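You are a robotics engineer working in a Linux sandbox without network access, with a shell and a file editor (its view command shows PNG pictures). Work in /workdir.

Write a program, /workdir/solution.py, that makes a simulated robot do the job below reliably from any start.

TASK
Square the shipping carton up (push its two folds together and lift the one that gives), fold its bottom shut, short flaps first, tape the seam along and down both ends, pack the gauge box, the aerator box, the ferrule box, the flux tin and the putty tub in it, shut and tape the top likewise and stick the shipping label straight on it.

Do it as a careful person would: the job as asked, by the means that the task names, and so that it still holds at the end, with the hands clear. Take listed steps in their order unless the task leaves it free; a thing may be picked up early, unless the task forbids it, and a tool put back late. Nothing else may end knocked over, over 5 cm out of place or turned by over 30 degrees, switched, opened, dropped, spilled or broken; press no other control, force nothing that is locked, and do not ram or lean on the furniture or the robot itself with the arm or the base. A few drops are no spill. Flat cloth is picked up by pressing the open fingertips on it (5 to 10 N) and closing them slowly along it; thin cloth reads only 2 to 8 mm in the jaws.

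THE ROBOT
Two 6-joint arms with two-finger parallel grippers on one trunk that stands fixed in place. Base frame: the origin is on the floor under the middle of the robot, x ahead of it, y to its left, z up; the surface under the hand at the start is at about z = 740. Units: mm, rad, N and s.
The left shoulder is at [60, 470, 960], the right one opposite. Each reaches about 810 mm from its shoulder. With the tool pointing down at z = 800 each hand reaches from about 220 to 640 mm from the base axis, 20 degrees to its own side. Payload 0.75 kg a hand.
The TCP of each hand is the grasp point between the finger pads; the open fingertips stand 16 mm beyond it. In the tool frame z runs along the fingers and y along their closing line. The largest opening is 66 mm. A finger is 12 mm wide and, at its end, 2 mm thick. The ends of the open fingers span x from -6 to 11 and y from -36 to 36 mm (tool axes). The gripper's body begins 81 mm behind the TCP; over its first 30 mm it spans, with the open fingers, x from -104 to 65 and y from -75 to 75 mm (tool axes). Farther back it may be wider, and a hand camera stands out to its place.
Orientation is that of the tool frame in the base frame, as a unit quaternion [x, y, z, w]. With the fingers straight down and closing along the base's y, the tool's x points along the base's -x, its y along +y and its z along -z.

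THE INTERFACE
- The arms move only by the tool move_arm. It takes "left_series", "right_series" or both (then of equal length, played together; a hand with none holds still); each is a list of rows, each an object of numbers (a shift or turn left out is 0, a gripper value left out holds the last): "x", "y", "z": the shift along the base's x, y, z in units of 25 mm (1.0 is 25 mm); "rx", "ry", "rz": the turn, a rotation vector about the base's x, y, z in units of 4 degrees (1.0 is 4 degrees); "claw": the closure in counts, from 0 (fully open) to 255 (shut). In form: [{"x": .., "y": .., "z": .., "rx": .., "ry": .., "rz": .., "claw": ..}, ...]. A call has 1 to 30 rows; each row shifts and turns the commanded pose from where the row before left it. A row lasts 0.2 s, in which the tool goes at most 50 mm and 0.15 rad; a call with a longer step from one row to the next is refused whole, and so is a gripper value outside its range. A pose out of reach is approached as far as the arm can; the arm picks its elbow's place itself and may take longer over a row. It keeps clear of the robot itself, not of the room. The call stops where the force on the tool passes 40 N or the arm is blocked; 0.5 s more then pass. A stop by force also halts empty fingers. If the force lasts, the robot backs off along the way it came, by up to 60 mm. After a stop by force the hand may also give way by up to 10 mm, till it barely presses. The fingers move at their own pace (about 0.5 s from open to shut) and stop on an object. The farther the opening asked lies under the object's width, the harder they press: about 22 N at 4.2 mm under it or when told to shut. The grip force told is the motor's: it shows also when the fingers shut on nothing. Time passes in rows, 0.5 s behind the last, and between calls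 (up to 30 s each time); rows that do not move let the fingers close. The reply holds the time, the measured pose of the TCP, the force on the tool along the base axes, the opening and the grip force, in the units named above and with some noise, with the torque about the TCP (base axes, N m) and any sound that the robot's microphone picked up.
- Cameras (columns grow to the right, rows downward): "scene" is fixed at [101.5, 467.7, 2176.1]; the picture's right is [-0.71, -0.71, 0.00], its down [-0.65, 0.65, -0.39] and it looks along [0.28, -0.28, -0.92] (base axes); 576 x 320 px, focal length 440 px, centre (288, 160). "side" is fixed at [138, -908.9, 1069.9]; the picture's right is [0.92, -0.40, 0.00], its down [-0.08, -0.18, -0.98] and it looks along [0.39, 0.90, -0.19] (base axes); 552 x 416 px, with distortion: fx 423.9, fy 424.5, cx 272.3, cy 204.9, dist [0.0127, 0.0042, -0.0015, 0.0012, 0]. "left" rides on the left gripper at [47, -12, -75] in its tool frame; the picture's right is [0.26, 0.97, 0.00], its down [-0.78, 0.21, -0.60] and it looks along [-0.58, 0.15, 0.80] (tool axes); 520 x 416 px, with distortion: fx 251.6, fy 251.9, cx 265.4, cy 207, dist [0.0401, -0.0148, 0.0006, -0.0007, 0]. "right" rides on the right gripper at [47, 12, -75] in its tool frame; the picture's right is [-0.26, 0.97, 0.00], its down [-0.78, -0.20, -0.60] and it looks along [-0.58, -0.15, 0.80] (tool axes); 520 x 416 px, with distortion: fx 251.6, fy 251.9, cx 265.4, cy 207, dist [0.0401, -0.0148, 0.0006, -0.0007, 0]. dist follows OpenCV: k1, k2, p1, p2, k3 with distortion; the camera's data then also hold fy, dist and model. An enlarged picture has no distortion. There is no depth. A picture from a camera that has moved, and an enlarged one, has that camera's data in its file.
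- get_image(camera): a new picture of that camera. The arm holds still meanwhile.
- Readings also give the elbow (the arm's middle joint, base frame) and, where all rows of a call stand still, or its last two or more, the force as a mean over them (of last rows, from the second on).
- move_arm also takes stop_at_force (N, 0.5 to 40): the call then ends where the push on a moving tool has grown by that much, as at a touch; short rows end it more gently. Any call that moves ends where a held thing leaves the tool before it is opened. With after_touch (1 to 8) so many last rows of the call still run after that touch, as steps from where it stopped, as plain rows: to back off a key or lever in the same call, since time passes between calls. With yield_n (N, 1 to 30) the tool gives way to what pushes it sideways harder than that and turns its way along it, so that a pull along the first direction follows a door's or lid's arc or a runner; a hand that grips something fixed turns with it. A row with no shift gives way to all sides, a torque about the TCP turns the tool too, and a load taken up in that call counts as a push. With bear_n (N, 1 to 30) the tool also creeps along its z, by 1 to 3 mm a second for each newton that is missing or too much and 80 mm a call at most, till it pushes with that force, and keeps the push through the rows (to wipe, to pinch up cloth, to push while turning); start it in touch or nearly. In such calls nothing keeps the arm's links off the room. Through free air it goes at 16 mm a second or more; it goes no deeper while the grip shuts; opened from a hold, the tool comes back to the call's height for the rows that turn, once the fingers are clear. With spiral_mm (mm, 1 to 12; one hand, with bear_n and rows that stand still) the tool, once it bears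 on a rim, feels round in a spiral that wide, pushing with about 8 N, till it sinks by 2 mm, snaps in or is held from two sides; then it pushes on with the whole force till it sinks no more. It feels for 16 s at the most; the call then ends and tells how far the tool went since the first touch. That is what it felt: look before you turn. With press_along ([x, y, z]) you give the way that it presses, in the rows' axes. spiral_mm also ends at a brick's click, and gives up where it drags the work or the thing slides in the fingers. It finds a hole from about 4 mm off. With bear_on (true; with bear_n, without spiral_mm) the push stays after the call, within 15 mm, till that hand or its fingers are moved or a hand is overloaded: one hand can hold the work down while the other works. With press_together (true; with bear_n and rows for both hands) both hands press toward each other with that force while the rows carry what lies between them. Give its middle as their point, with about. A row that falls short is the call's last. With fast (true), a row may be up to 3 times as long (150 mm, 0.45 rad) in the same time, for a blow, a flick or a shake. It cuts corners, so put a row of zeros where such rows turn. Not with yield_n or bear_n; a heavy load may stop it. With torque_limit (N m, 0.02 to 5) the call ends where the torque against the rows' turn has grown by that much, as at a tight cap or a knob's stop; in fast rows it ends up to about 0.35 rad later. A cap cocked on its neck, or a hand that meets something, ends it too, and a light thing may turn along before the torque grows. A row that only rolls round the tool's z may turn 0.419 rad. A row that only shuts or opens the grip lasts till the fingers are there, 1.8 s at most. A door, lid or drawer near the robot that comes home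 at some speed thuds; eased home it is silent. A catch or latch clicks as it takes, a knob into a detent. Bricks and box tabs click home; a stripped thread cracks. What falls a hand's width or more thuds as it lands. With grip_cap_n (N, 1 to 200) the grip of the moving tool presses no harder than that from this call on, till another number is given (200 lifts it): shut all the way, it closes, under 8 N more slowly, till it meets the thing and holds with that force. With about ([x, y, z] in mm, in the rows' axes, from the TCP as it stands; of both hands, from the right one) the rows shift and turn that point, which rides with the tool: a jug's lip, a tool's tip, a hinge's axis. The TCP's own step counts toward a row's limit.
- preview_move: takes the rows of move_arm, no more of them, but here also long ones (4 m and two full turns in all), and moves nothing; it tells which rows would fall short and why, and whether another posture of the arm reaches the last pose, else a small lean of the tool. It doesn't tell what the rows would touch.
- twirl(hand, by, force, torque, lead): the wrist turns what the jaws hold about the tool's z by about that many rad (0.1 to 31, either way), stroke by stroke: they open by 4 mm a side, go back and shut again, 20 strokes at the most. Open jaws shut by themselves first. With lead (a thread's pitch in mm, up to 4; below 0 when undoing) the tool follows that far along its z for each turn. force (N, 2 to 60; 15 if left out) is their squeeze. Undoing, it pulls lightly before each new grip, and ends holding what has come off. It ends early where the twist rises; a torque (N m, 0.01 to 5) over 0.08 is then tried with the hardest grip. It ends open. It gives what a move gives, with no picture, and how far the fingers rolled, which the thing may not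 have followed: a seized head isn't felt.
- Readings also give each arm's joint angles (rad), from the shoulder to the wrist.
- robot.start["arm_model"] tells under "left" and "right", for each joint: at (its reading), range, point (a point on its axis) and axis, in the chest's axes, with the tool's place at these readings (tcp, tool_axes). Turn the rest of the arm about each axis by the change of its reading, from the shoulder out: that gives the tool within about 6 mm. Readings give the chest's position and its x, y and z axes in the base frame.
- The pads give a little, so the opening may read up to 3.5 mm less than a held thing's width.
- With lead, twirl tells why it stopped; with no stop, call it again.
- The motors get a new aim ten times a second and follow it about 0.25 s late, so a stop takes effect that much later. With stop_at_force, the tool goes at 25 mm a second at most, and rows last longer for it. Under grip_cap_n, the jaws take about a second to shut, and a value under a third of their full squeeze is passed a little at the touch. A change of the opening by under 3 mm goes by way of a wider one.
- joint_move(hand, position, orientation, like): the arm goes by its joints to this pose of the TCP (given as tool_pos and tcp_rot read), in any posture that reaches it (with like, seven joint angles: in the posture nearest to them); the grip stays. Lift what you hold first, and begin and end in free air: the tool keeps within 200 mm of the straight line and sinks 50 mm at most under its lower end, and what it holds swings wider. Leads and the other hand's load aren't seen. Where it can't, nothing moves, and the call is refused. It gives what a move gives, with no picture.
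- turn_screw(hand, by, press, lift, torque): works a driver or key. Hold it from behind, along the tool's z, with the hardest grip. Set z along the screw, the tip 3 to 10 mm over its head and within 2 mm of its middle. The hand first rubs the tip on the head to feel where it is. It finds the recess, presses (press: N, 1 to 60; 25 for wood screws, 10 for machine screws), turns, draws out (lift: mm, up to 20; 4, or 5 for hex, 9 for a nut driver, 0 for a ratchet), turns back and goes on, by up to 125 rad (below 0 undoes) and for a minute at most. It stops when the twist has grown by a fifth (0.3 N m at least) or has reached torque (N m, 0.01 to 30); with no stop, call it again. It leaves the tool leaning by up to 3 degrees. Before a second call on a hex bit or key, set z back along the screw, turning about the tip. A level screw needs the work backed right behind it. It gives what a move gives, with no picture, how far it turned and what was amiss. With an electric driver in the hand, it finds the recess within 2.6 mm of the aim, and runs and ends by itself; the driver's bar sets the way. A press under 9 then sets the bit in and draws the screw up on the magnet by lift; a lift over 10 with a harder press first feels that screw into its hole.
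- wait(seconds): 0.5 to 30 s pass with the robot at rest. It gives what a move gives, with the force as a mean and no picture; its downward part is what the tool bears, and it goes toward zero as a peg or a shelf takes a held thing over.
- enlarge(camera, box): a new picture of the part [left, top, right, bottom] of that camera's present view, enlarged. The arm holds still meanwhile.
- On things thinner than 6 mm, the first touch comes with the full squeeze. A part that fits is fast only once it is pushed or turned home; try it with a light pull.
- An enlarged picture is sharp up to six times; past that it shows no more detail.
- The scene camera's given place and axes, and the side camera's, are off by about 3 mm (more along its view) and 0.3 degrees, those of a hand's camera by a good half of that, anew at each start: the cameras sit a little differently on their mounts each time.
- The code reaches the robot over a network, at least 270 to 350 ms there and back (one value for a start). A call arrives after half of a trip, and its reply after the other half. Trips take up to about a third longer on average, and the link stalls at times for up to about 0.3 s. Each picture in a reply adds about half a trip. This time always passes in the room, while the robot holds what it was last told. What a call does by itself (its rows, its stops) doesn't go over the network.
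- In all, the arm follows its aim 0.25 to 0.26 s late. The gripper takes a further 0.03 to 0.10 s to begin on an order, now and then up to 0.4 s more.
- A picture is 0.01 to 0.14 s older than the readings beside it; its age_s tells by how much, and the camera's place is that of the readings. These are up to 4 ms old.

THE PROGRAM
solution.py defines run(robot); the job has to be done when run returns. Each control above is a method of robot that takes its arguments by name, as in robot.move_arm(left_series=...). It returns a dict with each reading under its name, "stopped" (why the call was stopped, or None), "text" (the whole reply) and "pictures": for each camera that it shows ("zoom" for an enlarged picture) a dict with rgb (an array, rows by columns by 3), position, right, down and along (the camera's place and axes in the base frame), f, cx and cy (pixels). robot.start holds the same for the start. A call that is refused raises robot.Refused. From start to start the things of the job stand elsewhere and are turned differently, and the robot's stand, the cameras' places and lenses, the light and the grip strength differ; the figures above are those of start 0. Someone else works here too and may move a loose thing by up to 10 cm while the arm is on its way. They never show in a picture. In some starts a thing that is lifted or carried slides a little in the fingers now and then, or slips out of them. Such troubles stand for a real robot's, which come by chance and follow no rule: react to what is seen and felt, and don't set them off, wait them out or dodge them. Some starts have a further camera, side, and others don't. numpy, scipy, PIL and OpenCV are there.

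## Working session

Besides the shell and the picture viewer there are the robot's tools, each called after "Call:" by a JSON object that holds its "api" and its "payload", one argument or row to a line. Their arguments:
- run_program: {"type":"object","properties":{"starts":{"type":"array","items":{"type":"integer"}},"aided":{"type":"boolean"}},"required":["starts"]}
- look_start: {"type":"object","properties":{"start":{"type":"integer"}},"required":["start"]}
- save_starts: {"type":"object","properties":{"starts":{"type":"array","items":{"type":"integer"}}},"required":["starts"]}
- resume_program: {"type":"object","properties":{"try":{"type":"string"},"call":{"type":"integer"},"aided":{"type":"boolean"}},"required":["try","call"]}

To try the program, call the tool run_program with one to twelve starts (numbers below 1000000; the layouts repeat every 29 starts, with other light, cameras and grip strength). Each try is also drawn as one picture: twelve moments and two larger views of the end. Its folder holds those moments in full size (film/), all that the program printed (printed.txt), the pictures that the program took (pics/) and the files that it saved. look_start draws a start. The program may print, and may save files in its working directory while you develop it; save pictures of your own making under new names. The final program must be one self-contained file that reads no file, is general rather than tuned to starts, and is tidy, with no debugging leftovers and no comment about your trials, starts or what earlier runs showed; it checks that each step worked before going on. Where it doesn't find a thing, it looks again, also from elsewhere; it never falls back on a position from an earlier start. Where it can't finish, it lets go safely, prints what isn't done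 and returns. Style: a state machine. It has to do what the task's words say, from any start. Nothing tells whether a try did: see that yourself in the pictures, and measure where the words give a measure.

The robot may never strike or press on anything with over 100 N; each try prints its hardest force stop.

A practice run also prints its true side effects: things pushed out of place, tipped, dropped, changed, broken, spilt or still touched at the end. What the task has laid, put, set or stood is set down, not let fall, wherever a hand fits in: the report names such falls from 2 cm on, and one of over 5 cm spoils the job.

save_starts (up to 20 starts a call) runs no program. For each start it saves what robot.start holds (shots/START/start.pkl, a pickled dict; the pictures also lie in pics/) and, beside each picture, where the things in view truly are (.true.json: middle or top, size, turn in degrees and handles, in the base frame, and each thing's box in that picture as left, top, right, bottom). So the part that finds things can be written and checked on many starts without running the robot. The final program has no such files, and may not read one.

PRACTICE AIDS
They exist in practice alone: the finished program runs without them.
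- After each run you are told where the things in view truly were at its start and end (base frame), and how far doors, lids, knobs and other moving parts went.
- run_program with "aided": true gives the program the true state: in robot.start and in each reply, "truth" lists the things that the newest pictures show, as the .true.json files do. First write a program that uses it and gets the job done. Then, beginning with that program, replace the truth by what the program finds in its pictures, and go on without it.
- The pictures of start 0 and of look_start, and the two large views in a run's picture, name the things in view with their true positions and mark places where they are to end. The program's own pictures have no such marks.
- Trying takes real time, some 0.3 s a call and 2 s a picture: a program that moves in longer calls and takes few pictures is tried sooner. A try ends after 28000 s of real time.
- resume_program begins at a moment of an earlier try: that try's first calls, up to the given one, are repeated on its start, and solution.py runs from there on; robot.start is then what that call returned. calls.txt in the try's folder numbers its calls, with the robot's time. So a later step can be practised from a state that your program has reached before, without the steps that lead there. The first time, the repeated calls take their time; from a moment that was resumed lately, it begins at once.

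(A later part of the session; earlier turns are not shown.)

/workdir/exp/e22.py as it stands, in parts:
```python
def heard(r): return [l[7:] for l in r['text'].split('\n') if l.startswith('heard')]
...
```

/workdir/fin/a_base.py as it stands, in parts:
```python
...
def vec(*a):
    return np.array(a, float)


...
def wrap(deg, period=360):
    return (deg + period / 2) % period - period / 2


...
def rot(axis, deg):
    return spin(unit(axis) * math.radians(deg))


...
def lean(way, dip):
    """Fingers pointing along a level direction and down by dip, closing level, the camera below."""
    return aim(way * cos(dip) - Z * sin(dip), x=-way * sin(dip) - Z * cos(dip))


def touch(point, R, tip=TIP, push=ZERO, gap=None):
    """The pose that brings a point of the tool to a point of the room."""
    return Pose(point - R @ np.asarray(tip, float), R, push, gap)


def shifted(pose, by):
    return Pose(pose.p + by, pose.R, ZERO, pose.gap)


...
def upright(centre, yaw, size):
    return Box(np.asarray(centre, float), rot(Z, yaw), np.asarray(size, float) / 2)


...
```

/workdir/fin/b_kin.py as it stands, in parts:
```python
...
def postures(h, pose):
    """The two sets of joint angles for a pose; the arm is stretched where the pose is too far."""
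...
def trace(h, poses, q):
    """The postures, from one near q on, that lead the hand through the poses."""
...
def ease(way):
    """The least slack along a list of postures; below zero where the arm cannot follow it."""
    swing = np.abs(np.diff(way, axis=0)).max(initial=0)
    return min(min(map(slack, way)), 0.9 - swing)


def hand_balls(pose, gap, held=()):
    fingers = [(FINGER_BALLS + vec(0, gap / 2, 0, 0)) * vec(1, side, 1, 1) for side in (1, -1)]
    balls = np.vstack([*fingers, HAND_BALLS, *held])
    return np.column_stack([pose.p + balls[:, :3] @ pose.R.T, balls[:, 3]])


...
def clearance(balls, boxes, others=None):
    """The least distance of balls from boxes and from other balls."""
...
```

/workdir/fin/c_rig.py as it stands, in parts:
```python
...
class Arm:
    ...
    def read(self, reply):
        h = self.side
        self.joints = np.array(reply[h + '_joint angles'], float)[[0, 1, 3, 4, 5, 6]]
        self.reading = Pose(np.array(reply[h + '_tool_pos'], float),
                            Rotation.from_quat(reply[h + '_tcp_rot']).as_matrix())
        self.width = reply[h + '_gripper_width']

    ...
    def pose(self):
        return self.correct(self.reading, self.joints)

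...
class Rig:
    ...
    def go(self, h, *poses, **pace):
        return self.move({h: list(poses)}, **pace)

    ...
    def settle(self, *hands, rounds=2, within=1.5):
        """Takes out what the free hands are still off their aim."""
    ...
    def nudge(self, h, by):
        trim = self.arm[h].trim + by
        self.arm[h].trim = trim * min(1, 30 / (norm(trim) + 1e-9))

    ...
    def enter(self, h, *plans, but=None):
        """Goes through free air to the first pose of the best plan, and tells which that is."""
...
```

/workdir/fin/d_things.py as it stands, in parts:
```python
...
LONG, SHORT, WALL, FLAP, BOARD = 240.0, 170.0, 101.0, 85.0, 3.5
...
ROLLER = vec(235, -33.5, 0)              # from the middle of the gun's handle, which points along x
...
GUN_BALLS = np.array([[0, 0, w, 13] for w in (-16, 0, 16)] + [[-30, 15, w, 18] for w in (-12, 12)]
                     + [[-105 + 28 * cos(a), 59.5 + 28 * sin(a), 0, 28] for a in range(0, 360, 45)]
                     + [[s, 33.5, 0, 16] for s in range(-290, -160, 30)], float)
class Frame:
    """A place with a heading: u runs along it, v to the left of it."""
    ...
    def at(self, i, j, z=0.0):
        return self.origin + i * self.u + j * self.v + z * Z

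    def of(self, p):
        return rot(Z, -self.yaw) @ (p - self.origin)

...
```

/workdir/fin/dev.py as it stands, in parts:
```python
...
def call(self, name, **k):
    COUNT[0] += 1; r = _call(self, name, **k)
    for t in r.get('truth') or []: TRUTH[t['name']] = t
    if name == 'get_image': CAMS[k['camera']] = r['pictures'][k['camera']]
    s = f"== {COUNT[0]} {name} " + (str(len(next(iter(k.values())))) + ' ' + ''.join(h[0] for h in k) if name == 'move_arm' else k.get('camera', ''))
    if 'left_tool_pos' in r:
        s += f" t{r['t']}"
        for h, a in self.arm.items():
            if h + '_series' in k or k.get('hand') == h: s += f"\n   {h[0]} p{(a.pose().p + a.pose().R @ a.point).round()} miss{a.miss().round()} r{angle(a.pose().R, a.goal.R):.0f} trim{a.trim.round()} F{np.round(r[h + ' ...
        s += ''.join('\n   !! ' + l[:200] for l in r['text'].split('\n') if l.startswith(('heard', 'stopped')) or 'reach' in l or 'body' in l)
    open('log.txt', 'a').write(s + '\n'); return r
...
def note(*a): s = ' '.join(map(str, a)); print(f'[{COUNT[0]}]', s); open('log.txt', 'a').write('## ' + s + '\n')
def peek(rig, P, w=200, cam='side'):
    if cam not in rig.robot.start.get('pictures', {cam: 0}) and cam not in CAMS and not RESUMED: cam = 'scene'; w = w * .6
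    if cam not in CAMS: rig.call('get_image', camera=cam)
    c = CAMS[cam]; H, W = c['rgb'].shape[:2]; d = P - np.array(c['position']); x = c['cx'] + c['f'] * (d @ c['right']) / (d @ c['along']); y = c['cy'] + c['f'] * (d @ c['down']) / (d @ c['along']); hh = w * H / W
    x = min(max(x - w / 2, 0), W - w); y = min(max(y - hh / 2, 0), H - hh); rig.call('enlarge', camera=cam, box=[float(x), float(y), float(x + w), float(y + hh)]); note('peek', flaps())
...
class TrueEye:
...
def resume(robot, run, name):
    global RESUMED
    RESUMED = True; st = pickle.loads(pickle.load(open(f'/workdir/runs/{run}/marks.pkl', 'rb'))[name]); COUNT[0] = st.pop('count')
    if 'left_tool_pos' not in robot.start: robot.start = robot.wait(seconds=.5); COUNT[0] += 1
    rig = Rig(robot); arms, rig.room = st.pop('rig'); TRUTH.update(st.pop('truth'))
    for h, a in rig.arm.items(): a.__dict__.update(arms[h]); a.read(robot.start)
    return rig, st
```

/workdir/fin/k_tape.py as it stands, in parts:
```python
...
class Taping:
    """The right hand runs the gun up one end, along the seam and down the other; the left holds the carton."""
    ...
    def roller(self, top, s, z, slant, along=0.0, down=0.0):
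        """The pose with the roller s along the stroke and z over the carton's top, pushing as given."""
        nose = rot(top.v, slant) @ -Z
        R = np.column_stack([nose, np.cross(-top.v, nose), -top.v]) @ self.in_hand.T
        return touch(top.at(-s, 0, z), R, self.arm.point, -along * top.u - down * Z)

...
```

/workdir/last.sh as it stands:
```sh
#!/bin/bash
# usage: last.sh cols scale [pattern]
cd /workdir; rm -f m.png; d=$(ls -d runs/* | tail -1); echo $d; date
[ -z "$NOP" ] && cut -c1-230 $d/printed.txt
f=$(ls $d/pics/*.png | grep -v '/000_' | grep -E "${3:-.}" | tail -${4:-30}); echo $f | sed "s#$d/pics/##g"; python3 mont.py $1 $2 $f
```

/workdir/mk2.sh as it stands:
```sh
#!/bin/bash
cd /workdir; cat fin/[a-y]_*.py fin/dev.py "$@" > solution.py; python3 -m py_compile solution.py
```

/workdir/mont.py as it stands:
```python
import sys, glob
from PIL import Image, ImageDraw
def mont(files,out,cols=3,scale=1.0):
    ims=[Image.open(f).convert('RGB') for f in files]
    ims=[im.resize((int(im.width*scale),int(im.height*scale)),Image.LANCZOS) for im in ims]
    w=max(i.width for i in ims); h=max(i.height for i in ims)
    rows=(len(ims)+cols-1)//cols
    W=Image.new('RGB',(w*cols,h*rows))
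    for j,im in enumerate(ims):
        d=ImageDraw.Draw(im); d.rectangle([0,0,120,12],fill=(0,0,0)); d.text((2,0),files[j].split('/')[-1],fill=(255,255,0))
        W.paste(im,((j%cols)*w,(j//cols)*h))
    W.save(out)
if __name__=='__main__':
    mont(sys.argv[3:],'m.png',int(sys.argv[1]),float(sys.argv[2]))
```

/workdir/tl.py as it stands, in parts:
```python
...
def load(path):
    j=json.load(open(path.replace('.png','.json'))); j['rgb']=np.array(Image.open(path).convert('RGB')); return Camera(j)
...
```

Call:
{"api": "resume_program", "payload": {
  "try": "040_start15",
  "call": 542,
  "aided": true
}}

```text
start 15: the program crashed; ended at 1157 s after 8 calls; force stops 0; side effects: sold putty on the floor; sold putty was dropped, not set down; picture: runs/041_start15/film.png
truly, at the start (base frame, mm): shipping carton middle [488.0, -7.0, 742.0], turned -87.0 degrees; gauge box middle [335.0, 358.0, 758.0], turned 168.0 degrees; shipping carton inside top [443.0, -10.0, 828.0], turned -87.0 degrees; aerator box middle [601.0, 275.0, 755.0], turned -17.0 degrees; ferrule box middle [498.0, 234.0, 754.0], turned 122.0 degrees; flux tin middle [503.0, 367.0, 752.0], turned -37.0 degrees; putty tub middle [379.0, 246.0, 759.0], turned 8.0 degrees; shipping label middle [698.0, -391.0, 815.0], turned -83.0 degrees; shipping carton front bottom flap middle [394.0, -12.0, 742.0], turned to 0.0 degrees (shut 90.0, open 0.0); shipping carton left bottom flap middle [396.0, 23.0, 749.0], turned to 0.0 degrees (shut 90.0, open 0.0); shipping carton back bottom flap middle [402.0, -182.0, 752.0], turned to 0.0 degrees (shut 90.0, open 0.0); shipping carton left wall middle [486.0, 28.0, 749.0], turned to 2.0 degrees (shut 90.0, open 0.0); shipping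 carton right bottom flap middle [408.0, -217.0, 745.0], turned to -0.0 degrees (shut 90.0, open 0.0); shipping carton back wall middle [496.0, -177.0, 752.0], turned to 178.0 degrees (shut 90.0, open 0.0); shipping carton right wall middle [498.0, -212.0, 745.0], turned to 2.0 degrees (shut 90.0, open 0.0); shipping carton left top flap middle [576.0, 32.0, 749.0], turned to 0.0 degrees (shut 90.0, open 0.0)
truly, at the end (base frame, mm): shipping carton middle [359.0, -170.0, 792.0], turned 151.0 degrees; aerator box middle [601.0, 275.0, 755.0], turned -17.0 degrees; shipping label middle [698.0, -391.0, 815.0], turned -83.0 degrees; shipping carton left top flap middle [469.0, -132.0, 838.0], turned to 90.9 degrees (shut 90.0, open 0.0); shipping carton left wall middle [507.0, -152.0, 792.0], turned to 89.9 degrees (shut 90.0, open 0.0); shipping carton front top flap middle [380.0, -132.0, 843.0], turned to 90.2 degrees (shut 90.0, open 0.0); shipping carton back top flap middle [421.0, -56.0, 843.0], turned to 90.3 degrees (shut 90.0, open 0.0); red tape gun middle [461.0, -485.0, 769.0], turned 9.0 degrees; label feeder middle [724.0, -388.0, 777.0], turned -83.0 degrees; shipping carton back wall middle [442.0, -18.0, 792.0], turned to 90.1 degrees (shut 90.0, open 0.0); shipping carton right top flap middle [331.0, -56.0, 839.0], turned to 90.0 degrees (shut 90.0, open 0.0); shipping carton right wall middle [294.0, -35.0, 792.0], turned to 89.9 degrees (shut 90.0, open 0.0); leaflet middle [793.0, 28.0, 873.0], turned -97.0 degrees
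truly, parts that move: shipping carton front bottom flap turns from 90 (shut) to 0 (open) degrees: 0 at the start, 0 to 0 on the way, 0 at the end; shipping carton left bottom flap turns from 90 (shut) to 0 (open) degrees: 0 at the start, 0 to 89.8 on the way, 89.8 at the end; shipping carton back bottom flap turns from 90 (shut) to 0 (open) degrees: 0 at the start, 0 to 0 on the way, 0 at the end; shipping carton left wall turns from 90 (shut) to 0 (open) degrees: 2 at the start, 2 to 89.9 on the way, 89.9 at the end; shipping carton right bottom flap turns from 90 (shut) to 0 (open) degrees: -0 at the start, -0 to -0 on the way, -0 at the end; shipping carton back wall turns from 90 (shut) to 0 (open) degrees: 178 at the start, 90.1 to 178 on the way, 90.1 at the end; shipping carton right wall turns from 90 (shut) to 0 (open) degrees: 2 at the start, 2 to 89.9 on the way, 89.9 at the end; shipping carton left top flap turns from 90 (shut) to 0 (open) degrees: 0 at the start, 0 to 91 on the way, 90.9 at the end
[545] peek bb=90 bt=90 fb=90 ft=90 lb=90 lt=91 lw=90 rt=90 [[359.0, -170.0, 792.0], 151.0, 90]
[548] peek bb=90 bt=90 fb=90 ft=90 lb=90 lt=91 lw=90 rt=90 [[359.0, -170.0, 792.0], 151.0, 90]
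Traceback (most recent call last):
  File "solution.py", line 761, in run
    L.take(top); eye.look(RIGHT); note(TRUTH['shipping label']); mark('label', rig=rig, c=c); L.lay(top); eye.look(); note(TRUTH['shipping label'], top.of(np.array(TRUTH['shipping label']['centre'])))
    ~~~~~~^^^^^
  File "solution.py", line 672, in take
    rig.enter(RIGHT, self.picks(label, self.roll))
    ~~~~~~~~~^^^^^^^^^^^^^^^^^^^^^^^^^^^^^^^^^^^^^
  File "solution.py", line 424, in enter
    raise Trouble(f'the {h} arm has no good way to do the next move')
<run_path>.Trouble: the right arm has no good way to do the next move
```

```bash
cd /workdir && NOP=1 ./last.sh 2 1 'zoom' 9; cat > t20.py <<'EOF'
exec(''.join(open(f'fin/{f}').read() for f in ('a_base.py','b_kin.py','c_rig.py','d_things.py')))
import json,glob
np.set_printoptions(suppress=True, precision=2, linewidth=200)
L=[]
for s in range(29):
    T={}
    for f in glob.glob(f'shots/{s}/pics/000_*.true.json'):
        for t in json.load(open(f))['things']: T[t['name']]=t
    l,g=T.get('shipping label'),T.get('red tape gun')
    if not l: print(s,'no label'); continue
    lab=Frame(l['centre'],wrap(l['yaw']+90,180)); out=[]
    for dip in (22,30,38,46):
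        best=[]
        for roll in (90,-90):
            pinch=touch(lab.at(-37,0,2),lean(lab.u,dip)@rot(Z,roll),gap=40)
            P=[shifted(pinch,4*Z-35*lab.u),pinch,shifted(pinch,60*Z-60*lab.u)]
            e=max(ease(trace(RIGHT,P,q)) for q in postures(RIGHT,P[0]))
            cl=99
            if g:
                G=Frame(g['handles'][0],g['yaw']); B=np.column_stack([G.at(*ROLLER)+GUN_BALLS[:,:3]@rot(Z,G.yaw).T,GUN_BALLS[:,3]])
                cl=min(clearance(hand_balls(p,40),[upright(G.at(130,26),0,(85,85,60)),upright(G.at(130,26),45,(85,85,60))],B) for p in P)
            best.append(f'{e:5.2f}/{cl:3.0f}')
        out.append(' '.join(best))
    print(s,lab.origin[:2],round(lab.yaw),' | '.join(out))
EOF
python3 t20.py
```

```text
runs/041_start15
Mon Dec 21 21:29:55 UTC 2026
616_zoom.png 619_zoom.png
0 [ 733. -315.] -31  0.17/ 99  0.17/ 99 |  0.20/ 99  0.20/ 99 |  0.22/ 99  0.22/ 99 |  0.21/ 99  0.21/ 99
1 [ 740. -405.] 4  0.40/ 99  0.40/ 99 |  0.17/ 99  0.17/ 99 | -0.06/ 99 -0.06/ 99 |  0.03/ 99  0.03/ 99
2 [ 685. -446.] -11  0.53/ 99  0.53/ 99 |  0.37/ 99  0.37/ 99 |  0.20/ 99  0.20/ 99 |  0.15/ 99  0.15/ 99
3 [ 682. -294.] -9  0.44/ 99  0.44/ 99 |  0.47/ 99  0.47/ 99 |  0.38/ 99  0.38/ 99 |  0.38/ 99  0.38/ 99
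4 [ 764. -389.] 18  0.36/ 99  0.36/ 99 |  0.20/ 99  0.20/ 99 |  0.13/ 99  0.13/ 99 |  0.20/ 99  0.20/ 99
5 [ 670. -406.] 26  0.52/ 99  0.52/ 99 |  0.46/ 99  0.46/ 99 |  0.31/ 99  0.31/ 99 |  0.26/ 99  0.26/ 99
6 [ 645. -275.] 0  0.52/ 99  0.52/ 99 |  0.44/ 99  0.44/ 99 |  0.28/ 99  0.28/ 99 |  0.23/ 99  0.23/ 99
7 [ 695. -325.] 0  0.48/ 99  0.48/ 99 |  0.32/ 99  0.32/ 99 |  0.16/ 99  0.16/ 99 |  0.15/ 99  0.15/ 99
8 [ 708. -382.] 4  0.48/ 99  0.48/ 99 |  0.24/ 99  0.24/ 99 |  0.02/ 99  0.02/ 99 | -0.01/ 99 -0.01/ 99
9 [ 676. -456.] -14  0.54/ 99  0.54/ 99 |  0.41/ 99  0.41/ 99 |  0.24/ 99  0.24/ 99 |  0.18/ 99  0.18/ 99
10 [ 645. -375.] 0  0.59/ 13  0.59/ 13 |  0.39/ 18  0.39/ 18 |  0.18/ 29  0.18/ 29 |  0.06/ 43  0.06/ 43
11 [ 680. -358.] -12  0.49/ 99  0.49/ 99 |  0.46/ 99  0.46/ 99 |  0.34/ 99  0.34/ 99 |  0.31/ 99  0.31/ 99
12 [ 718. -409.] 7  0.46/ 99  0.46/ 99 |  0.22/ 99  0.22/ 99 | -0.01/ 99 -0.01/ 99 | -0.02/ 99 -0.02/ 99
13 [ 704. -311.] -5  0.43/ 99  0.43/ 99 |  0.37/ 99  0.37/ 99 |  0.27/ 99  0.27/ 99 |  0.28/ 99  0.28/ 99
14 [ 598. -273.] -15  0.52/100  0.52/119 |  0.58/105  0.58/122 |  0.57/110  0.57/125 |  0.51/115  0.51/129
15 [ 698. -391.] 7  0.50/ 99  0.50/ 99 |  0.26/ 99  0.26/ 99 |  0.01/ 99  0.01/ 99 | -0.07/ 99 -0.07/ 99
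16 [ 645. -275.] 0  0.52/ 99  0.52/ 99 |  0.44/ 99  0.44/ 99 |  0.28/ 99  0.28/ 99 |  0.23/ 99  0.23/ 99
17 [ 706. -286.] 22  0.44/ 99  0.44/ 99 |  0.22/ 99  0.22/ 99 |  0.03/ 99  0.03/ 99 |  0.05/ 99  0.05/ 99
18 [ 695. -375.] 0  0.51/ 99  0.51/ 99 |  0.30/ 99  0.30/ 99 |  0.11/ 99  0.11/ 99 |  0.06/ 99  0.06/ 99
19 [ 722. -446.] 18  0.45/ 99  0.45/ 99 |  0.33/ 99  0.33/ 99 |  0.21/ 99  0.21/ 99 |  0.22/ 99  0.22/ 99
20 [ 719. -355.] -19  0.37/ 99  0.37/ 99 |  0.41/ 99  0.41/ 99 |  0.43/ 99  0.43/ 99 |  0.43/ 99  0.43/ 99
21 [ 703. -366.] 9  0.48/ 99  0.48/ 99 |  0.24/ 99  0.24/ 99 | -0.00/ 99 -0.00/ 99 | -0.05/ 99 -0.05/ 99
22 [ 667. -279.] -8  0.46/ 99  0.46/ 99 |  0.49/ 99  0.49/ 99 |  0.39/ 99  0.39/ 99 |  0.38/ 99  0.38/ 99
23 [ 602. -284.] 0  0.59/ 99  0.59/ 99 |  0.51/ 99  0.51/ 99 |  0.34/ 99  0.34/ 99 |  0.23/ 99  0.23/ 99
24 [ 695. -475.] 0  0.52/ 99  0.52/ 99 |  0.27/ 99  0.27/ 99 |  0.03/ 99  0.03/ 99 | -0.09/ 99 -0.09/ 99
25 [ 678. -400.] 25  0.51/ 99  0.51/ 99 |  0.43/ 99  0.43/ 99 |  0.28/ 99  0.28/ 99 |  0.24/ 99  0.24/ 99
26 [ 661. -348.] -5  0.54/ 99  0.54/ 99 |  0.42/ 99  0.42/ 99 |  0.26/ 99  0.26/ 99 |  0.20/ 99  0.20/ 99
27 [ 695. -275.] 0  0.44/ 99  0.44/ 99 |  0.34/ 99  0.34/ 99 |  0.23/ 99  0.23/ 99 |  0.24/ 99  0.24/ 99
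28 [ 674. -283.] 18  0.50/ 99  0.50/ 99 |  0.26/ 99  0.26/ 99 |  0.02/ 99  0.02/ 99 | -0.07/ 99 -0.07/ 99
```

View /workdir/m.png

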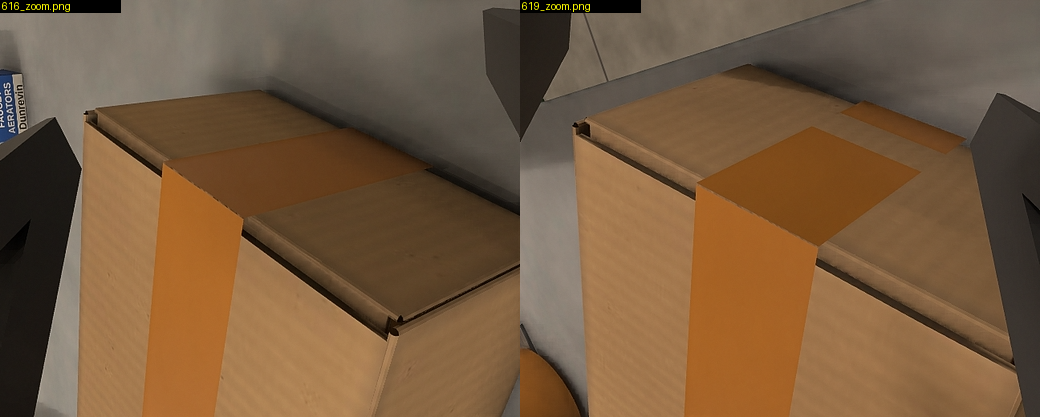

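```bash
cd /workdir && grep -E "^== (49[6-9]|5[0-2])|heard|   r p" runs/040_start15/log.txt | sed -n '/== 496/,/== 529/p' | cut -c1-125 | paste -sd' ' | sed 's/== /\n/g' | sed 's/move_arm//; s/  */ /g' | cut -c1-170; cut -c1-220 runs/031_*/printed.txt | head -20
```

```text
496 2 r t1045.1 r p[ 526. -173. 780.] miss[2. 1. 2.] r1 trim[ 2. -3. 3.] F[ 2. 1. -5.] push[0. 0. 0.] w21.7 q[ 0.38 0.43 1.38 0.51 
497 7 r t1047.4 r p[ 503. -163. 793.] miss[ 7. -0. 3.] r2 trim[ 2. -3. 3.] F[16. 2. -5.] push[-3. 2. 0.] w22.0 q[ 0.42 0.37 1.43 
498 get_image side 
499 enlarge side 
500 6 r t1050.6 r p[ 503. -157. 813.] miss[ 7. -6. 3.] r3 trim[ 3. -1. 3.] F[15. 3. -4.] push[-3. 2. 0.] w22.1 q[ 0.47 0.32 1.43 !! heard: rip 
501 enlarge side 
502 6 r t1053.2 r p[ 502. -157. 832.] miss[ 8. -6. 4.] r3 trim[ 2. -2. 5.] F[15. 3. -4.] push[-3. 2. 0.] w22.1 q[ 0.53 0.26 1.46 
503 5 r t1055.1 r p[ 499. -155. 851.] miss[ 9. -7. 1.] r2 trim[ 2. -3. 7.] F[11. 4. -2.] push[-3. 1. -2.] w22.1 q[ 0.58 0.21 1.47 
504 5 r t1057.0 r p[ 491. -158. 854.] miss[7. 2. 4.] r2 trim[ 1. -4. 7.] F[10. 3. 1.] push[-2. 1. -6.] w22.1 q[ 0.62 0.18 1.51 0.1 
505 9 r t1059.7 r p[ 457. -132. 857.] miss[ 9. -7. 1.] r2 trim[ 3. -1. 7.] F[8. 4. 3.] push[-2. 1. -7.] w22.7 q[ 0.73 0.13 1.58 -0.0 !! heard: snap, rip 
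506 8 r t1062.2 r p[ 437. -121. 857.] miss[ 3. -3. 1.] r3 trim[10. -5. 7.] F[6. 4. 3.] push[-2. 1. -7.] w22.7 q[ 0.81 0.1 1.62 -0.1 !! heard: rip 
507 7 r t1064.5 r p[ 415. -112. 856.] miss[3. 0. 2.] r3 trim[12. -7. 7.] F[7. 7. 1.] push[-2. 1. -7.] w22.7 q[ 0.9 0.08 1.66 -0.24 !! heard: rip 
508 enlarge side 
509 16 l t1069.2 
510 2 l t1070.5 
511 2 l t1071.8 
512 7 l t1074.2 
513 14 r t1077.9 r p[375. -91. 855.] miss[4. 1. 3.] r3 trim[14. -7. 7.] F[1. 0. 2.] push[-2. 1. -7.] w22.4 q[ 1.11 0.07 1.71 -0.54 0.8 !! heard: rip, rip 
514 14 r t1081.5 r p[340. -68. 853.] miss[ 0. -0. 5.] r3 trim[17. -6. 7.] F[ 0. -8. -1.] push[-2. 1. -7.] w22.2 q[ 1.31 0.14 1.68 -0.7 !! heard: rip, rip 
515 12 r t1084.8 r p[304. -50. 851.] miss[1. 1. 7.] r3 trim[17. -7. 7.] F[ 1. -10. -1.] push[-2. 1. -7.] w22.2 q[ 1.48 0.23 1.62 -0.8 !! heard: rip, rip 
516 8 r t1087.3 r p[292. -41. 850.] miss[-2. 0. 8.] r3 trim[18. -6. 7.] F[ 1. -9. -2.] push[-2. 1. -5.] w22.1 q[ 1.57 0.3 1.57 -0.9 
517 10 r t1090.2 r p[271. -25. 856.] miss[-2. -4. 0.] r2 trim[16. -6. 7.] F[ 2. -10. -5.] push[-3. 1. -0.] w21.7 q[ 1.67 0.41 1.48 - 
518 9 r t1092.9 r p[273. -35. 829.] miss[-4. 6. 7.] r2 trim[15. -9. 7.] F[ 1. -5. -2.] push[-1. 0. -3.] w21.7 q[ 1.71 0.51 1.5 -1.1 
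519 4 r t1094.5 r p[286. -40. 832.] miss[-5. 4. 4.] r1 trim[16. -7. 7.] F[-5. 4. -2.] push[ 3. -1. -3.] w22.8 q[ 1.7 0.52 1.51 -1.1 !! heard: snap, rip 
520 4 r t1096.4 r p[288. -39. 817.] miss[-7. 3. 2.] r1 trim[16. -6. 7.] F[-6. 2. -0.] push[ 3. -2. -3.] w22.8 q[ 1.7 0.54 1.53 -1.1 !! heard: rip 
521 4 r t1098.1 r p[288. -41. 802.] miss[-7. 5. 2.] r1 trim[16. -7. 7.] F[-7. 4. 0.] push[ 3. -2. -3.] w22.8 q[ 1.7 0.56 1.55 -1.1 !! heard: snap, rip 
522 enlarge side 
523 8 r t1101.1 r p[262. -20. 807.] miss[-18. 5. -6.] r1 trim[16. -6. 7.] F[ 0. 1. -9.] push[ 0. 0. -0.] w22.7 q[ 1.7 0.54 1.48 - 
524 12 r t1104.4 r p[235. -10. 847.] miss[-5. 2. -1.] r1 trim[ 3. -2. 3.] F[-1. 1. -8.] push[ 0. 0. -0.] w23.1 q[ 1.72 0.47 1.38 -0.9 
525 enlarge side 
526 9 r t1107.6 r p[269. -26. 916.] miss[-3. -1. 0.] r1 trim[ 0. -1. 3.] F[-0. 2. -8.] push[ 0. 0. -0.] w23.0 q[ 1.49 0.2 1.38 -0.6 !! heard: snap 
527 5 r t1109.6 r p[ 287. -175. 940.] miss[-1. -1. -4.] r0 trim[ 0. -1. 3.] F[ 1. 8. -2.] push[0. 0. 0.] w22.8 q[ 1.39 -0.3 1.86 -0.6 
528 10 l t1112.5 
529 5 l t1114.3
[]
    bb=90 fb=90 lb=90 lw=90 rb=90 [[412.0, -196.0, 876.0], -27.0, 90]
218 (146, 10, -50) roller [145.  -3.  14.] phi -48 []
219 (146, -10, -56) roller [143.   4. -12.] phi -53 []
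220 (132, -10, -58) roller [130.  -2. -10.] phi -56 ['rip']
221 (132, -27, -58) roller [127.   0. -26.] phi -56 ['rip']
224 (146, -32, -52) roller [137.   2. -35.] phi -50 []
225 (148, -64, -40) roller [143.   2. -64.] phi -38 []
227 (142, -64, -40) roller [139.   1. -62.] phi -38 []
229 (136, -64, -40) roller [138.  -2. -61.] phi -38 []
231 (130, -64, -40) roller [137.  -3. -60.] phi -38 []
233 (175, -60, -45) roller [154.   0. -45.] phi -45 []
235 (190, 0, -45) roller [185.  -2.  15.] phi -45 []
236 (150, 70, -30) roller [151.  -4.  87.] phi -30 ['snap']
MARK cut 237
glide [ 1.6  -0.35  1.5  -0.65  1.68  0.12] [-0.46 -0.3   2.39  0.81  0.58  1.92] [array([ 200., -194., 1209.]), array([ 289., -229., 1160.]), array([ 381., -310., 1097.]), array([ 426., -470., 1001.])]
{'name': 'red tape gun', 'centre': [456.0, -480.0, 769.0], 'size': [307.0, 125.0, 58.0], 'yaw': 9.0, 'tilt': 0, 'foot_top_z': [740.0, 798.0], 'handles': [[367.0, -512.0, 769.0]]}
MARK taped 249
    bb=90 fb=90 lb=90 lw=90 rb=90 [[413.0, -197.0, 876.0], -27.0, 90]
{('left', 1, 1): -1.0, ('left', 1, -1): -1.0, ('left', -1, 1): -1.0, ('left', -1, -1): -1.0, ('right', 1, 1): 0.35, ('right', 1, -1): 0.06, ('right', -1, 1): -1.0, ('right', -1, -1): 0.1}
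```

```bash
cd /workdir && grep MARK runs/040_start15/printed.txt; cat > exp/e25.py <<'EOF'
def run(robot):
    rig, st = resume(robot, '040_start15', 'held'); eye = TrueEye(rig); c = st['c']; top = Frame(c.at(0, 0, BOARD), c.yaw)
    T = Taping(rig, eye); T.in_hand = st['in_hand']; A = rig.arm[RIGHT]
    rig.enter(RIGHT, [T.roller(top, *k) for k in ((-105, 60, -18), (-105, 12, -18), (0, 12, -22))])
    def do(tag, s, v, z=12, F=7, slant=-18, free='uv'):
        f = Frame(top.at(0, v), top.yaw); rig.heard.clear(); rig.go(RIGHT, T.roller(f, s, z, slant, 0, F), step=5, turn=3)
        miss = rot(Z, -top.yaw) @ A.miss(); rig.nudge(RIGHT, 0.6 * rot(Z, top.yaw) @ (miss * [a in free for a in 'uvz'])); p = A.pose()
        note(tag, (top.of(p.p + p.R @ A.point) * vec(-1, 1, 1)).round().astype(int), *rig.heard)
    def begin(v): do('over', -105, v, 40, 0, free='uvz'); do('over', -105, v, 25, 0, free='uvz'); do('land', -103, v); do('lay', -85, v)
    def part(s, v): do('part', s, v, 170, 0); peek(rig, top.at(50, 0), 80, 'scene')
    def hop(s, d, v, dv=0): do('up', s, v, 22, 0); do('hop', s + d, v + dv, 22, 0); do('down', s + d, v + dv); do('lay', s + d + 15, v + dv); return s + d + 15
    begin(0); s = -85
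    for d in (8, 18, 30): s = hop(s, d, 0)
    part(s, 0)
    begin(-50); s = -85; v = -50
    for dv in (5, -9, 14): v += dv; do('side', s, v); s += 15; do('lay', s, v)
    for b in (4, 10): s -= b; do('back', s, v); s += 20; do('lay', s, v)
    part(s, v)
    begin(50); s = hop(-85, 45, 50); s = hop(s, 10, 50, -8); part(s, 42)
EOF
./mk2.sh exp/e25.py
```

```text
[490] MARK held
[542] MARK taped
```

Call:
{"api": "resume_program", "payload": {
  "try": "040_start15",
  "call": 490,
  "aided": true
}}

```text
start 15: the program ran to its end; ended at 1153 s after 56 calls; force stops 0; side effects: sold putty on the floor; sold carton back top is still touched; sold carton front top is still touched; sold gun is still touched; sold putty was dropped, not set down; picture: runs/042_start15/film.png
truly, at the start (base frame, mm): shipping carton middle [488.0, -7.0, 742.0], turned -87.0 degrees; gauge box middle [335.0, 358.0, 758.0], turned 168.0 degrees; shipping carton inside top [443.0, -10.0, 828.0], turned -87.0 degrees; aerator box middle [601.0, 275.0, 755.0], turned -17.0 degrees; ferrule box middle [498.0, 234.0, 754.0], turned 122.0 degrees; flux tin middle [503.0, 367.0, 752.0], turned -37.0 degrees; putty tub middle [379.0, 246.0, 759.0], turned 8.0 degrees; shipping label middle [698.0, -391.0, 815.0], turned -83.0 degrees; shipping carton front bottom flap middle [394.0, -12.0, 742.0], turned to 0.0 degrees (shut 90.0, open 0.0); shipping carton left bottom flap middle [396.0, 23.0, 749.0], turned to 0.0 degrees (shut 90.0, open 0.0); shipping carton back bottom flap middle [402.0, -182.0, 752.0], turned to 0.0 degrees (shut 90.0, open 0.0); shipping carton left wall middle [486.0, 28.0, 749.0], turned to 2.0 degrees (shut 90.0, open 0.0);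 shipping carton right bottom flap middle [408.0, -217.0, 745.0], turned to -0.0 degrees (shut 90.0, open 0.0); shipping carton back wall middle [496.0, -177.0, 752.0], turned to 178.0 degrees (shut 90.0, open 0.0); shipping carton right wall middle [498.0, -212.0, 745.0], turned to 2.0 degrees (shut 90.0, open 0.0); shipping carton left top flap middle [576.0, 32.0, 749.0], turned to 0.0 degrees (shut 90.0, open 0.0)
truly, at the end (base frame, mm): shipping carton middle [358.0, -172.0, 792.0], turned 151.0 degrees; aerator box middle [601.0, 275.0, 755.0], turned -17.0 degrees; shipping label middle [698.0, -391.0, 815.0], turned -83.0 degrees; shipping carton right top flap middle [331.0, -57.0, 839.0], turned to 90.0 degrees (shut 90.0, open 0.0); shipping carton right wall middle [294.0, -36.0, 792.0], turned to 89.8 degrees (shut 90.0, open 0.0); red tape gun middle [421.0, -65.0, 1166.0], turned -41.0 degrees; shipping carton front top flap middle [379.0, -134.0, 843.0], turned to 90.3 degrees (shut 90.0, open 0.0); shipping carton back top flap middle [421.0, -58.0, 843.0], turned to 90.3 degrees (shut 90.0, open 0.0); shipping carton back wall middle [442.0, -20.0, 792.0], turned to 90.2 degrees (shut 90.0, open 0.0); shipping carton left top flap middle [469.0, -134.0, 838.0], turned to 90.9 degrees (shut 90.0, open 0.0); shipping carton left wall middle [507.0, -155.0, 792.0], turned to 89.8 degrees (shut 90.0, open 0.0)
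truly, parts that move: shipping carton front bottom flap turns from 90 (shut) to 0 (open) degrees: 0 at the start, 0 to 0 on the way, 0 at the end; shipping carton left bottom flap turns from 90 (shut) to 0 (open) degrees: 0 at the start, 0 to 0 on the way, 0 at the end; shipping carton back bottom flap turns from 90 (shut) to 0 (open) degrees: 0 at the start, 0 to 0 on the way, 0 at the end; shipping carton left wall turns from 90 (shut) to 0 (open) degrees: 2 at the start, 2 to 89.8 on the way, 89.8 at the end; shipping carton right bottom flap turns from 90 (shut) to 0 (open) degrees: -0 at the start, -0 to -0 on the way, -0 at the end; shipping carton back wall turns from 90 (shut) to 0 (open) degrees: 178 at the start, 90.2 to 178 on the way, 90.2 at the end; shipping carton right wall turns from 90 (shut) to 0 (open) degrees: 2 at the start, 2 to 89.8 on the way, 89.8 at the end; shipping carton left top flap turns from 90 (shut) to 0 (open) degrees: 0 at the start, 0 to 91 on the way, 90.9 at the end
[493] over [-102    0   38]
[494] over [-105    2   25]
[495] land [-105    2   14] rip
[496] lay [-90  -3  13]
[497] up [-81  -1  23]
[498] hop [-77   0  23]
[499] down [-75   1  14] rip
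[500] lay [-70   0  13]
[501] up [-58  -1  18]
[502] hop [-42  -1  17]
[503] down [-41   4  13] rip
[504] lay [-33  -2  13] rip
[505] up [-27  -1  22]
[506] hop [ 0  0 20]
[507] down [ 3  0 13] rip
[508] lay [12 -1 12]
[510] part [ 23   3 168] snap
[512] peek bb=90 bt=90 fb=90 ft=90 lb=90 lt=91 lw=90 rt=90 [[358.0, -171.0, 792.0], 151.0, 90]
[514] over [-107  -49   40]
[515] over [-108  -50   26]
[516] land [-104  -50   14]
[517] lay [-90 -51  14]
[518] side [-85 -45  13]
[519] lay [-70 -45  13]
[520] side [-66 -53  13]
[521] lay [-58 -56  13]
[522] side [-55 -39  13]
[523] lay [-40 -40  13]
[524] back [-40 -40  13]
[525] lay [-28 -41  13]
[526] back [-27 -41  13]
[527] lay [-19 -40  12]
[529] part [ -8 -38 167]
[530] peek bb=90 bt=90 fb=90 ft=90 lb=90 lt=91 lw=90 rt=90 [[358.0, -172.0, 792.0], 151.0, 90]
[532] over [-105   50   37]
[533] over [-105   50   20]
[534] land [-106   50   14]
[535] lay [-89  46  13]
[536] up [-81  52  26]
[537] hop [-40  50  18]
[538] down [-39  48  13]
[539] lay [-30  49  13]
[540] up [-22  51  25]
[541] hop [-14  43  20]
[542] down [-13  41  13]
[543] lay [-5 40 12]
[545] part [  7  46 172]
[546] peek bb=90 bt=90 fb=90 ft=90 lb=90 lt=91 lw=90 rt=90 [[358.0, -172.0, 792.0], 151.0, 90]
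```

```bash
cd /workdir && d=$(ls -d runs/* | tail -1); cut -c1-70 $d/printed.txt | sed 's/^\[[0-9]*\] //' | paste -sd'|' | sed 's/peek[^|]*|/\n/g'; NOP=1 ./last.sh 3 0.8 'zoom' 9
```

```text
over [-102    0   38]|over [-105    2   25]|land [-105    2   14] rip|lay [-90  -3  13]|up [-81  -1  23]|hop [-77   0  23]|down [-75   1  14] rip|lay [-70   0  13]|up [-58  -1  18]|hop [-42  -1  17]|down [-41   4  13] rip|lay [-33  -2  13] rip|up [-27  -1  22]|hop [ 0  0 20]|down [ 3  0 13] rip|lay [12 -1 12]|part [ 23   3 168] snap|
over [-107  -49   40]|over [-108  -50   26]|land [-104  -50   14]|lay [-90 -51  14]|side [-85 -45  13]|lay [-70 -45  13]|side [-66 -53  13]|lay [-58 -56  13]|side [-55 -39  13]|lay [-40 -40  13]|back [-40 -40  13]|lay [-28 -41  13]|back [-27 -41  13]|lay [-19 -40  12]|part [ -8 -38 167]|
over [-105   50   37]|over [-105   50   20]|land [-106   50   14]|lay [-89  46  13]|up [-81  52  26]|hop [-40  50  18]|down [-39  48  13]|lay [-30  49  13]|up [-22  51  25]|hop [-14  43  20]|down [-13  41  13]|lay [-5 40 12]|part [  7  46 172]|peek bb=90 bt=90 fb=90 ft=90 lb=90 lt=91 lw=90 rt=90 [[358.0, -1
runs/042_start15
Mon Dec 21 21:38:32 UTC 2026
581_zoom.png 599_zoom.png 616_zoom.png
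```

View /workdir/m.png

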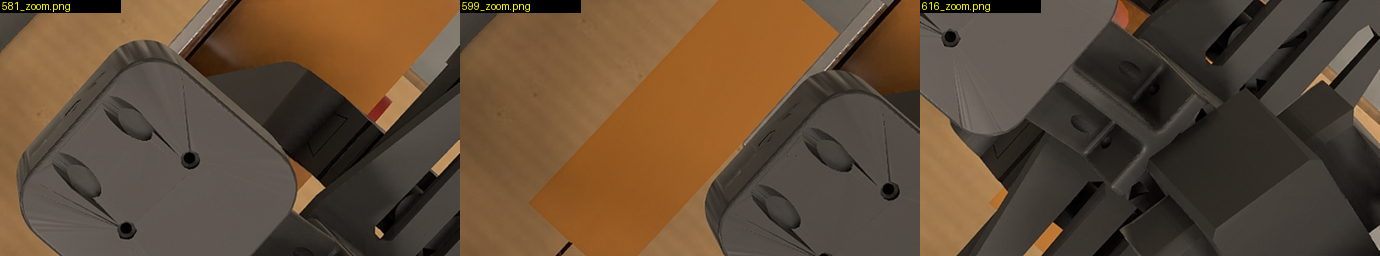

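```bash
cd /workdir && cat > exp/e25.py <<'EOF'
def run(robot):
    rig, st = resume(robot, '040_start15', 'held'); eye = TrueEye(rig); c = st['c']; top = Frame(c.at(0, 0, BOARD), c.yaw)
    T = Taping(rig, eye); T.in_hand = st['in_hand']; A = rig.arm[RIGHT]; out = []
    start = [T.roller(top, *k) for k in ((-165, 50, -25), (-165, -30, -15), (-150, -64, -3))]
    rig.enter(RIGHT, start + [T.roller(top, *k) for k in ((-116, 12, -17), (146, 10, -50), (132, -42, -58))]); rig.go(RIGHT, *start[1:], step=15); rig.settle(RIGHT)
    def do(tag, free, s, z, slant, a=0, F=0, v=0):
        f = Frame(top.at(0, v), top.yaw); rig.heard.clear(); rig.go(RIGHT, T.roller(f, s, z, slant, a, F), step=5, turn=3)
        miss = rot(Z, -top.yaw) @ A.miss(); rig.nudge(RIGHT, 0.6 * rot(Z, top.yaw) @ (miss * [k in free for k in 'uvz'])); p = A.pose()
        out.append(' '.join(map(str, [tag, *(top.of(p.p + p.R @ A.point) * vec(-1, 1, 1)).round().astype(int), *rig.heard])).replace('snap', 'SNAP'))
    try:
        for a in (2, 4, 6): do(f'land{a}', 'vz', -130, -62, -3, a)
        for z in (-56, -50, -44): do('up', 'vz', -130, z, -3, 6)
        for z in (-50, -56, -62): do('back', 'vz', -130, z, -3, 6)
        for z in (-54, -46): do('up', 'vz', -130, z, -3, 6)
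        do('off', 'vz', -138, -46, -3); do('hop', 'vz', -138, -30, -5); do('land', 'vz', -130, -30, -5, 6); do('up', 'vz', -130, -24, -5, 6)
        do('off', 'vz', -138, -24, -5); do('hop', 'vz', -138, 20, -15); do('hop', 'uv', -108, 20, -15); do('land', 'uv', -108, 12, -15, 0, 7)
        for s in (-100, -90, -80): do('lay', 'uv', s, 12, -15, 1, 7)
        for s in (-86, -92, -100): do('back', 'uv', s, 12, -15, -1, 7)
        for s in (-90, -80): do('lay', 'uv', s, 12, -15, 1, 7)
        for v in (6, -6, 14, -14, 0): s += 4; do('side', 'uv', s, 12, -15, 1, 7, v)
        for k in (0, 12, 20, 26, 32, 38, 44, 50): s += 6; do(f'slant{k}', 'uv', s, 12, k, 1, 5)
        peek(rig, top.at(20, 0, 30), 130)
        do('part', 'uv', s, 170, -10); do('away', 'uv', s, 170, -20, v=-130); peek(rig, top.at(50, 0), 90, 'scene')
    finally: print(' | '.join(out))
EOF
./mk2.sh exp/e25.py
```

```text
(no output)
```

Call:
{"api": "resume_program", "payload": {
  "try": "040_start15",
  "call": 490,
  "aided": true
}}

```text
start 15: the program ran to its end; ended at 1133 s after 53 calls; force stops 0; side effects: sold putty on the floor; sold carton back top is still touched; sold carton front top is still touched; sold gun is still touched; sold putty was dropped, not set down; picture: runs/043_start15/film.png
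truly, at the start (base frame, mm): shipping carton middle [488.0, -7.0, 742.0], turned -87.0 degrees; gauge box middle [335.0, 358.0, 758.0], turned 168.0 degrees; shipping carton inside top [443.0, -10.0, 828.0], turned -87.0 degrees; aerator box middle [601.0, 275.0, 755.0], turned -17.0 degrees; ferrule box middle [498.0, 234.0, 754.0], turned 122.0 degrees; flux tin middle [503.0, 367.0, 752.0], turned -37.0 degrees; putty tub middle [379.0, 246.0, 759.0], turned 8.0 degrees; shipping label middle [698.0, -391.0, 815.0], turned -83.0 degrees; shipping carton front bottom flap middle [394.0, -12.0, 742.0], turned to 0.0 degrees (shut 90.0, open 0.0); shipping carton left bottom flap middle [396.0, 23.0, 749.0], turned to 0.0 degrees (shut 90.0, open 0.0); shipping carton back bottom flap middle [402.0, -182.0, 752.0], turned to 0.0 degrees (shut 90.0, open 0.0); shipping carton left wall middle [486.0, 28.0, 749.0], turned to 2.0 degrees (shut 90.0, open 0.0); shipping carton right bottom flap middle [408.0, -217.0, 745.0], turned to -0.0 degrees (shut 90.0, open 0.0); shipping carton back wall middle [496.0, -177.0, 752.0], turned to 178.0 degrees (shut 90.0, open 0.0); shipping carton right wall middle [498.0, -212.0, 745.0], turned to 2.0 degrees (shut 90.0, open 0.0); shipping carton left top flap middle [576.0, 32.0, 749.0], turned to 0.0 degrees (shut 90.0, open 0.0)
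truly, at the end (base frame, mm): shipping carton middle [358.0, -172.0, 792.0], turned 151.0 degrees; aerator box middle [601.0, 275.0, 755.0], turned -17.0 degrees; flux tin middle [387.0, -68.0, 794.0], turned -155.0 degrees; shipping label middle [698.0, -391.0, 815.0], turned -83.0 degrees; shipping carton right top flap middle [331.0, -57.0, 839.0], turned to 90.0 degrees (shut 90.0, open 0.0); shipping carton right wall middle [294.0, -36.0, 792.0], turned to 89.8 degrees (shut 90.0, open 0.0); red tape gun middle [342.0, -226.0, 1163.0], turned -45.0 degrees; shipping carton front top flap middle [379.0, -134.0, 843.0], turned to 90.3 degrees (shut 90.0, open 0.0); shipping carton back top flap middle [421.0, -58.0, 843.0], turned to 90.3 degrees (shut 90.0, open 0.0); shipping carton back wall middle [442.0, -20.0, 792.0], turned to 90.2 degrees (shut 90.0, open 0.0); shipping carton left top flap middle [469.0, -134.0, 838.0], turned to 90.9 degrees (shut 90.0, open 0.0); shipping carton left bottom flap middle [469.0, -134.0, 745.0], turned to 89.8 degrees (shut 90.0, open 0.0); shipping carton left wall middle [506.0, -155.0, 792.0], turned to 89.8 degrees (shut 90.0, open 0.0)
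truly, parts that move: shipping carton front bottom flap turns from 90 (shut) to 0 (open) degrees: 0 at the start, 0 to 0 on the way, 0 at the end; shipping carton left bottom flap turns from 90 (shut) to 0 (open) degrees: 0 at the start, 0 to 89.8 on the way, 89.8 at the end; shipping carton back bottom flap turns from 90 (shut) to 0 (open) degrees: 0 at the start, 0 to 0 on the way, 0 at the end; shipping carton left wall turns from 90 (shut) to 0 (open) degrees: 2 at the start, 2 to 89.8 on the way, 89.8 at the end; shipping carton right bottom flap turns from 90 (shut) to 0 (open) degrees: -0 at the start, -0 to -0 on the way, -0 at the end; shipping carton back wall turns from 90 (shut) to 0 (open) degrees: 178 at the start, 90.2 to 178 on the way, 90.2 at the end; shipping carton right wall turns from 90 (shut) to 0 (open) degrees: 2 at the start, 2 to 89.8 on the way, 89.8 at the end; shipping carton left top flap turns from 90 (shut) to 0 (open) degrees: 0 at the start, 0 to 91 on the way, 90.9 at the end
[537] peek bb=90 bt=90 fb=90 ft=90 lb=90 lt=91 lw=90 rt=90 [[358.0, -172.0, 792.0], 151.0, 90]
[543] peek bb=90 bt=90 fb=90 ft=90 lb=90 lt=91 lw=90 rt=90 [[358.0, -172.0, 792.0], 151.0, 90]
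land2 -132 -3 -65 | land4 -125 -2 -64 rip | land6 -112 3 -60 | up -111 3 -58 | up -111 3 -50 rip | up -111 1 -44 SNAP, rip | back -111 1 -49 SNAP, rip | back -111 0 -53 | back -111 1 -59 rip | up -111 -1 -56 rip | up -111 0 -48 | off -136 -3 -43 | hop -137 -3 -33 | land -112 4 -32 SNAP, rip | up -110 1 -27 rip | off -135 -3 -19 | hop -138 -3 17 | hop -108 0 19 | land -109 0 19 rip | lay -99 0 18 | lay -90 0 18 rip | lay -80 0 18 | back -86 -1 18 | back -93 2 18 | back -99 2 18 rip | lay -90 -1 18 rip | lay -78 0 18 | side -76 6 18 rip | side -67 -5 18 | side -68 13 17 | side -59 -12 17 | side -61 -2 16 | slant0 -56 -1 16 | slant12 -50 0 17 | slant20 -44 -1 16 | slant26 -38 -1 15 | slant32 -30 -1 15 | slant38 -26 1 14 | slant44 -27 2 21 | slant50 -29 3 29 | part 4 -1 173 SNAP | away -8 -129 174
```

```bash
cd /workdir && NOP=1 ./last.sh 3 0.8 'zoom' 9
```

```text
runs/043_start15
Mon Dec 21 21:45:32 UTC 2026
608_zoom.png 614_zoom.png
```

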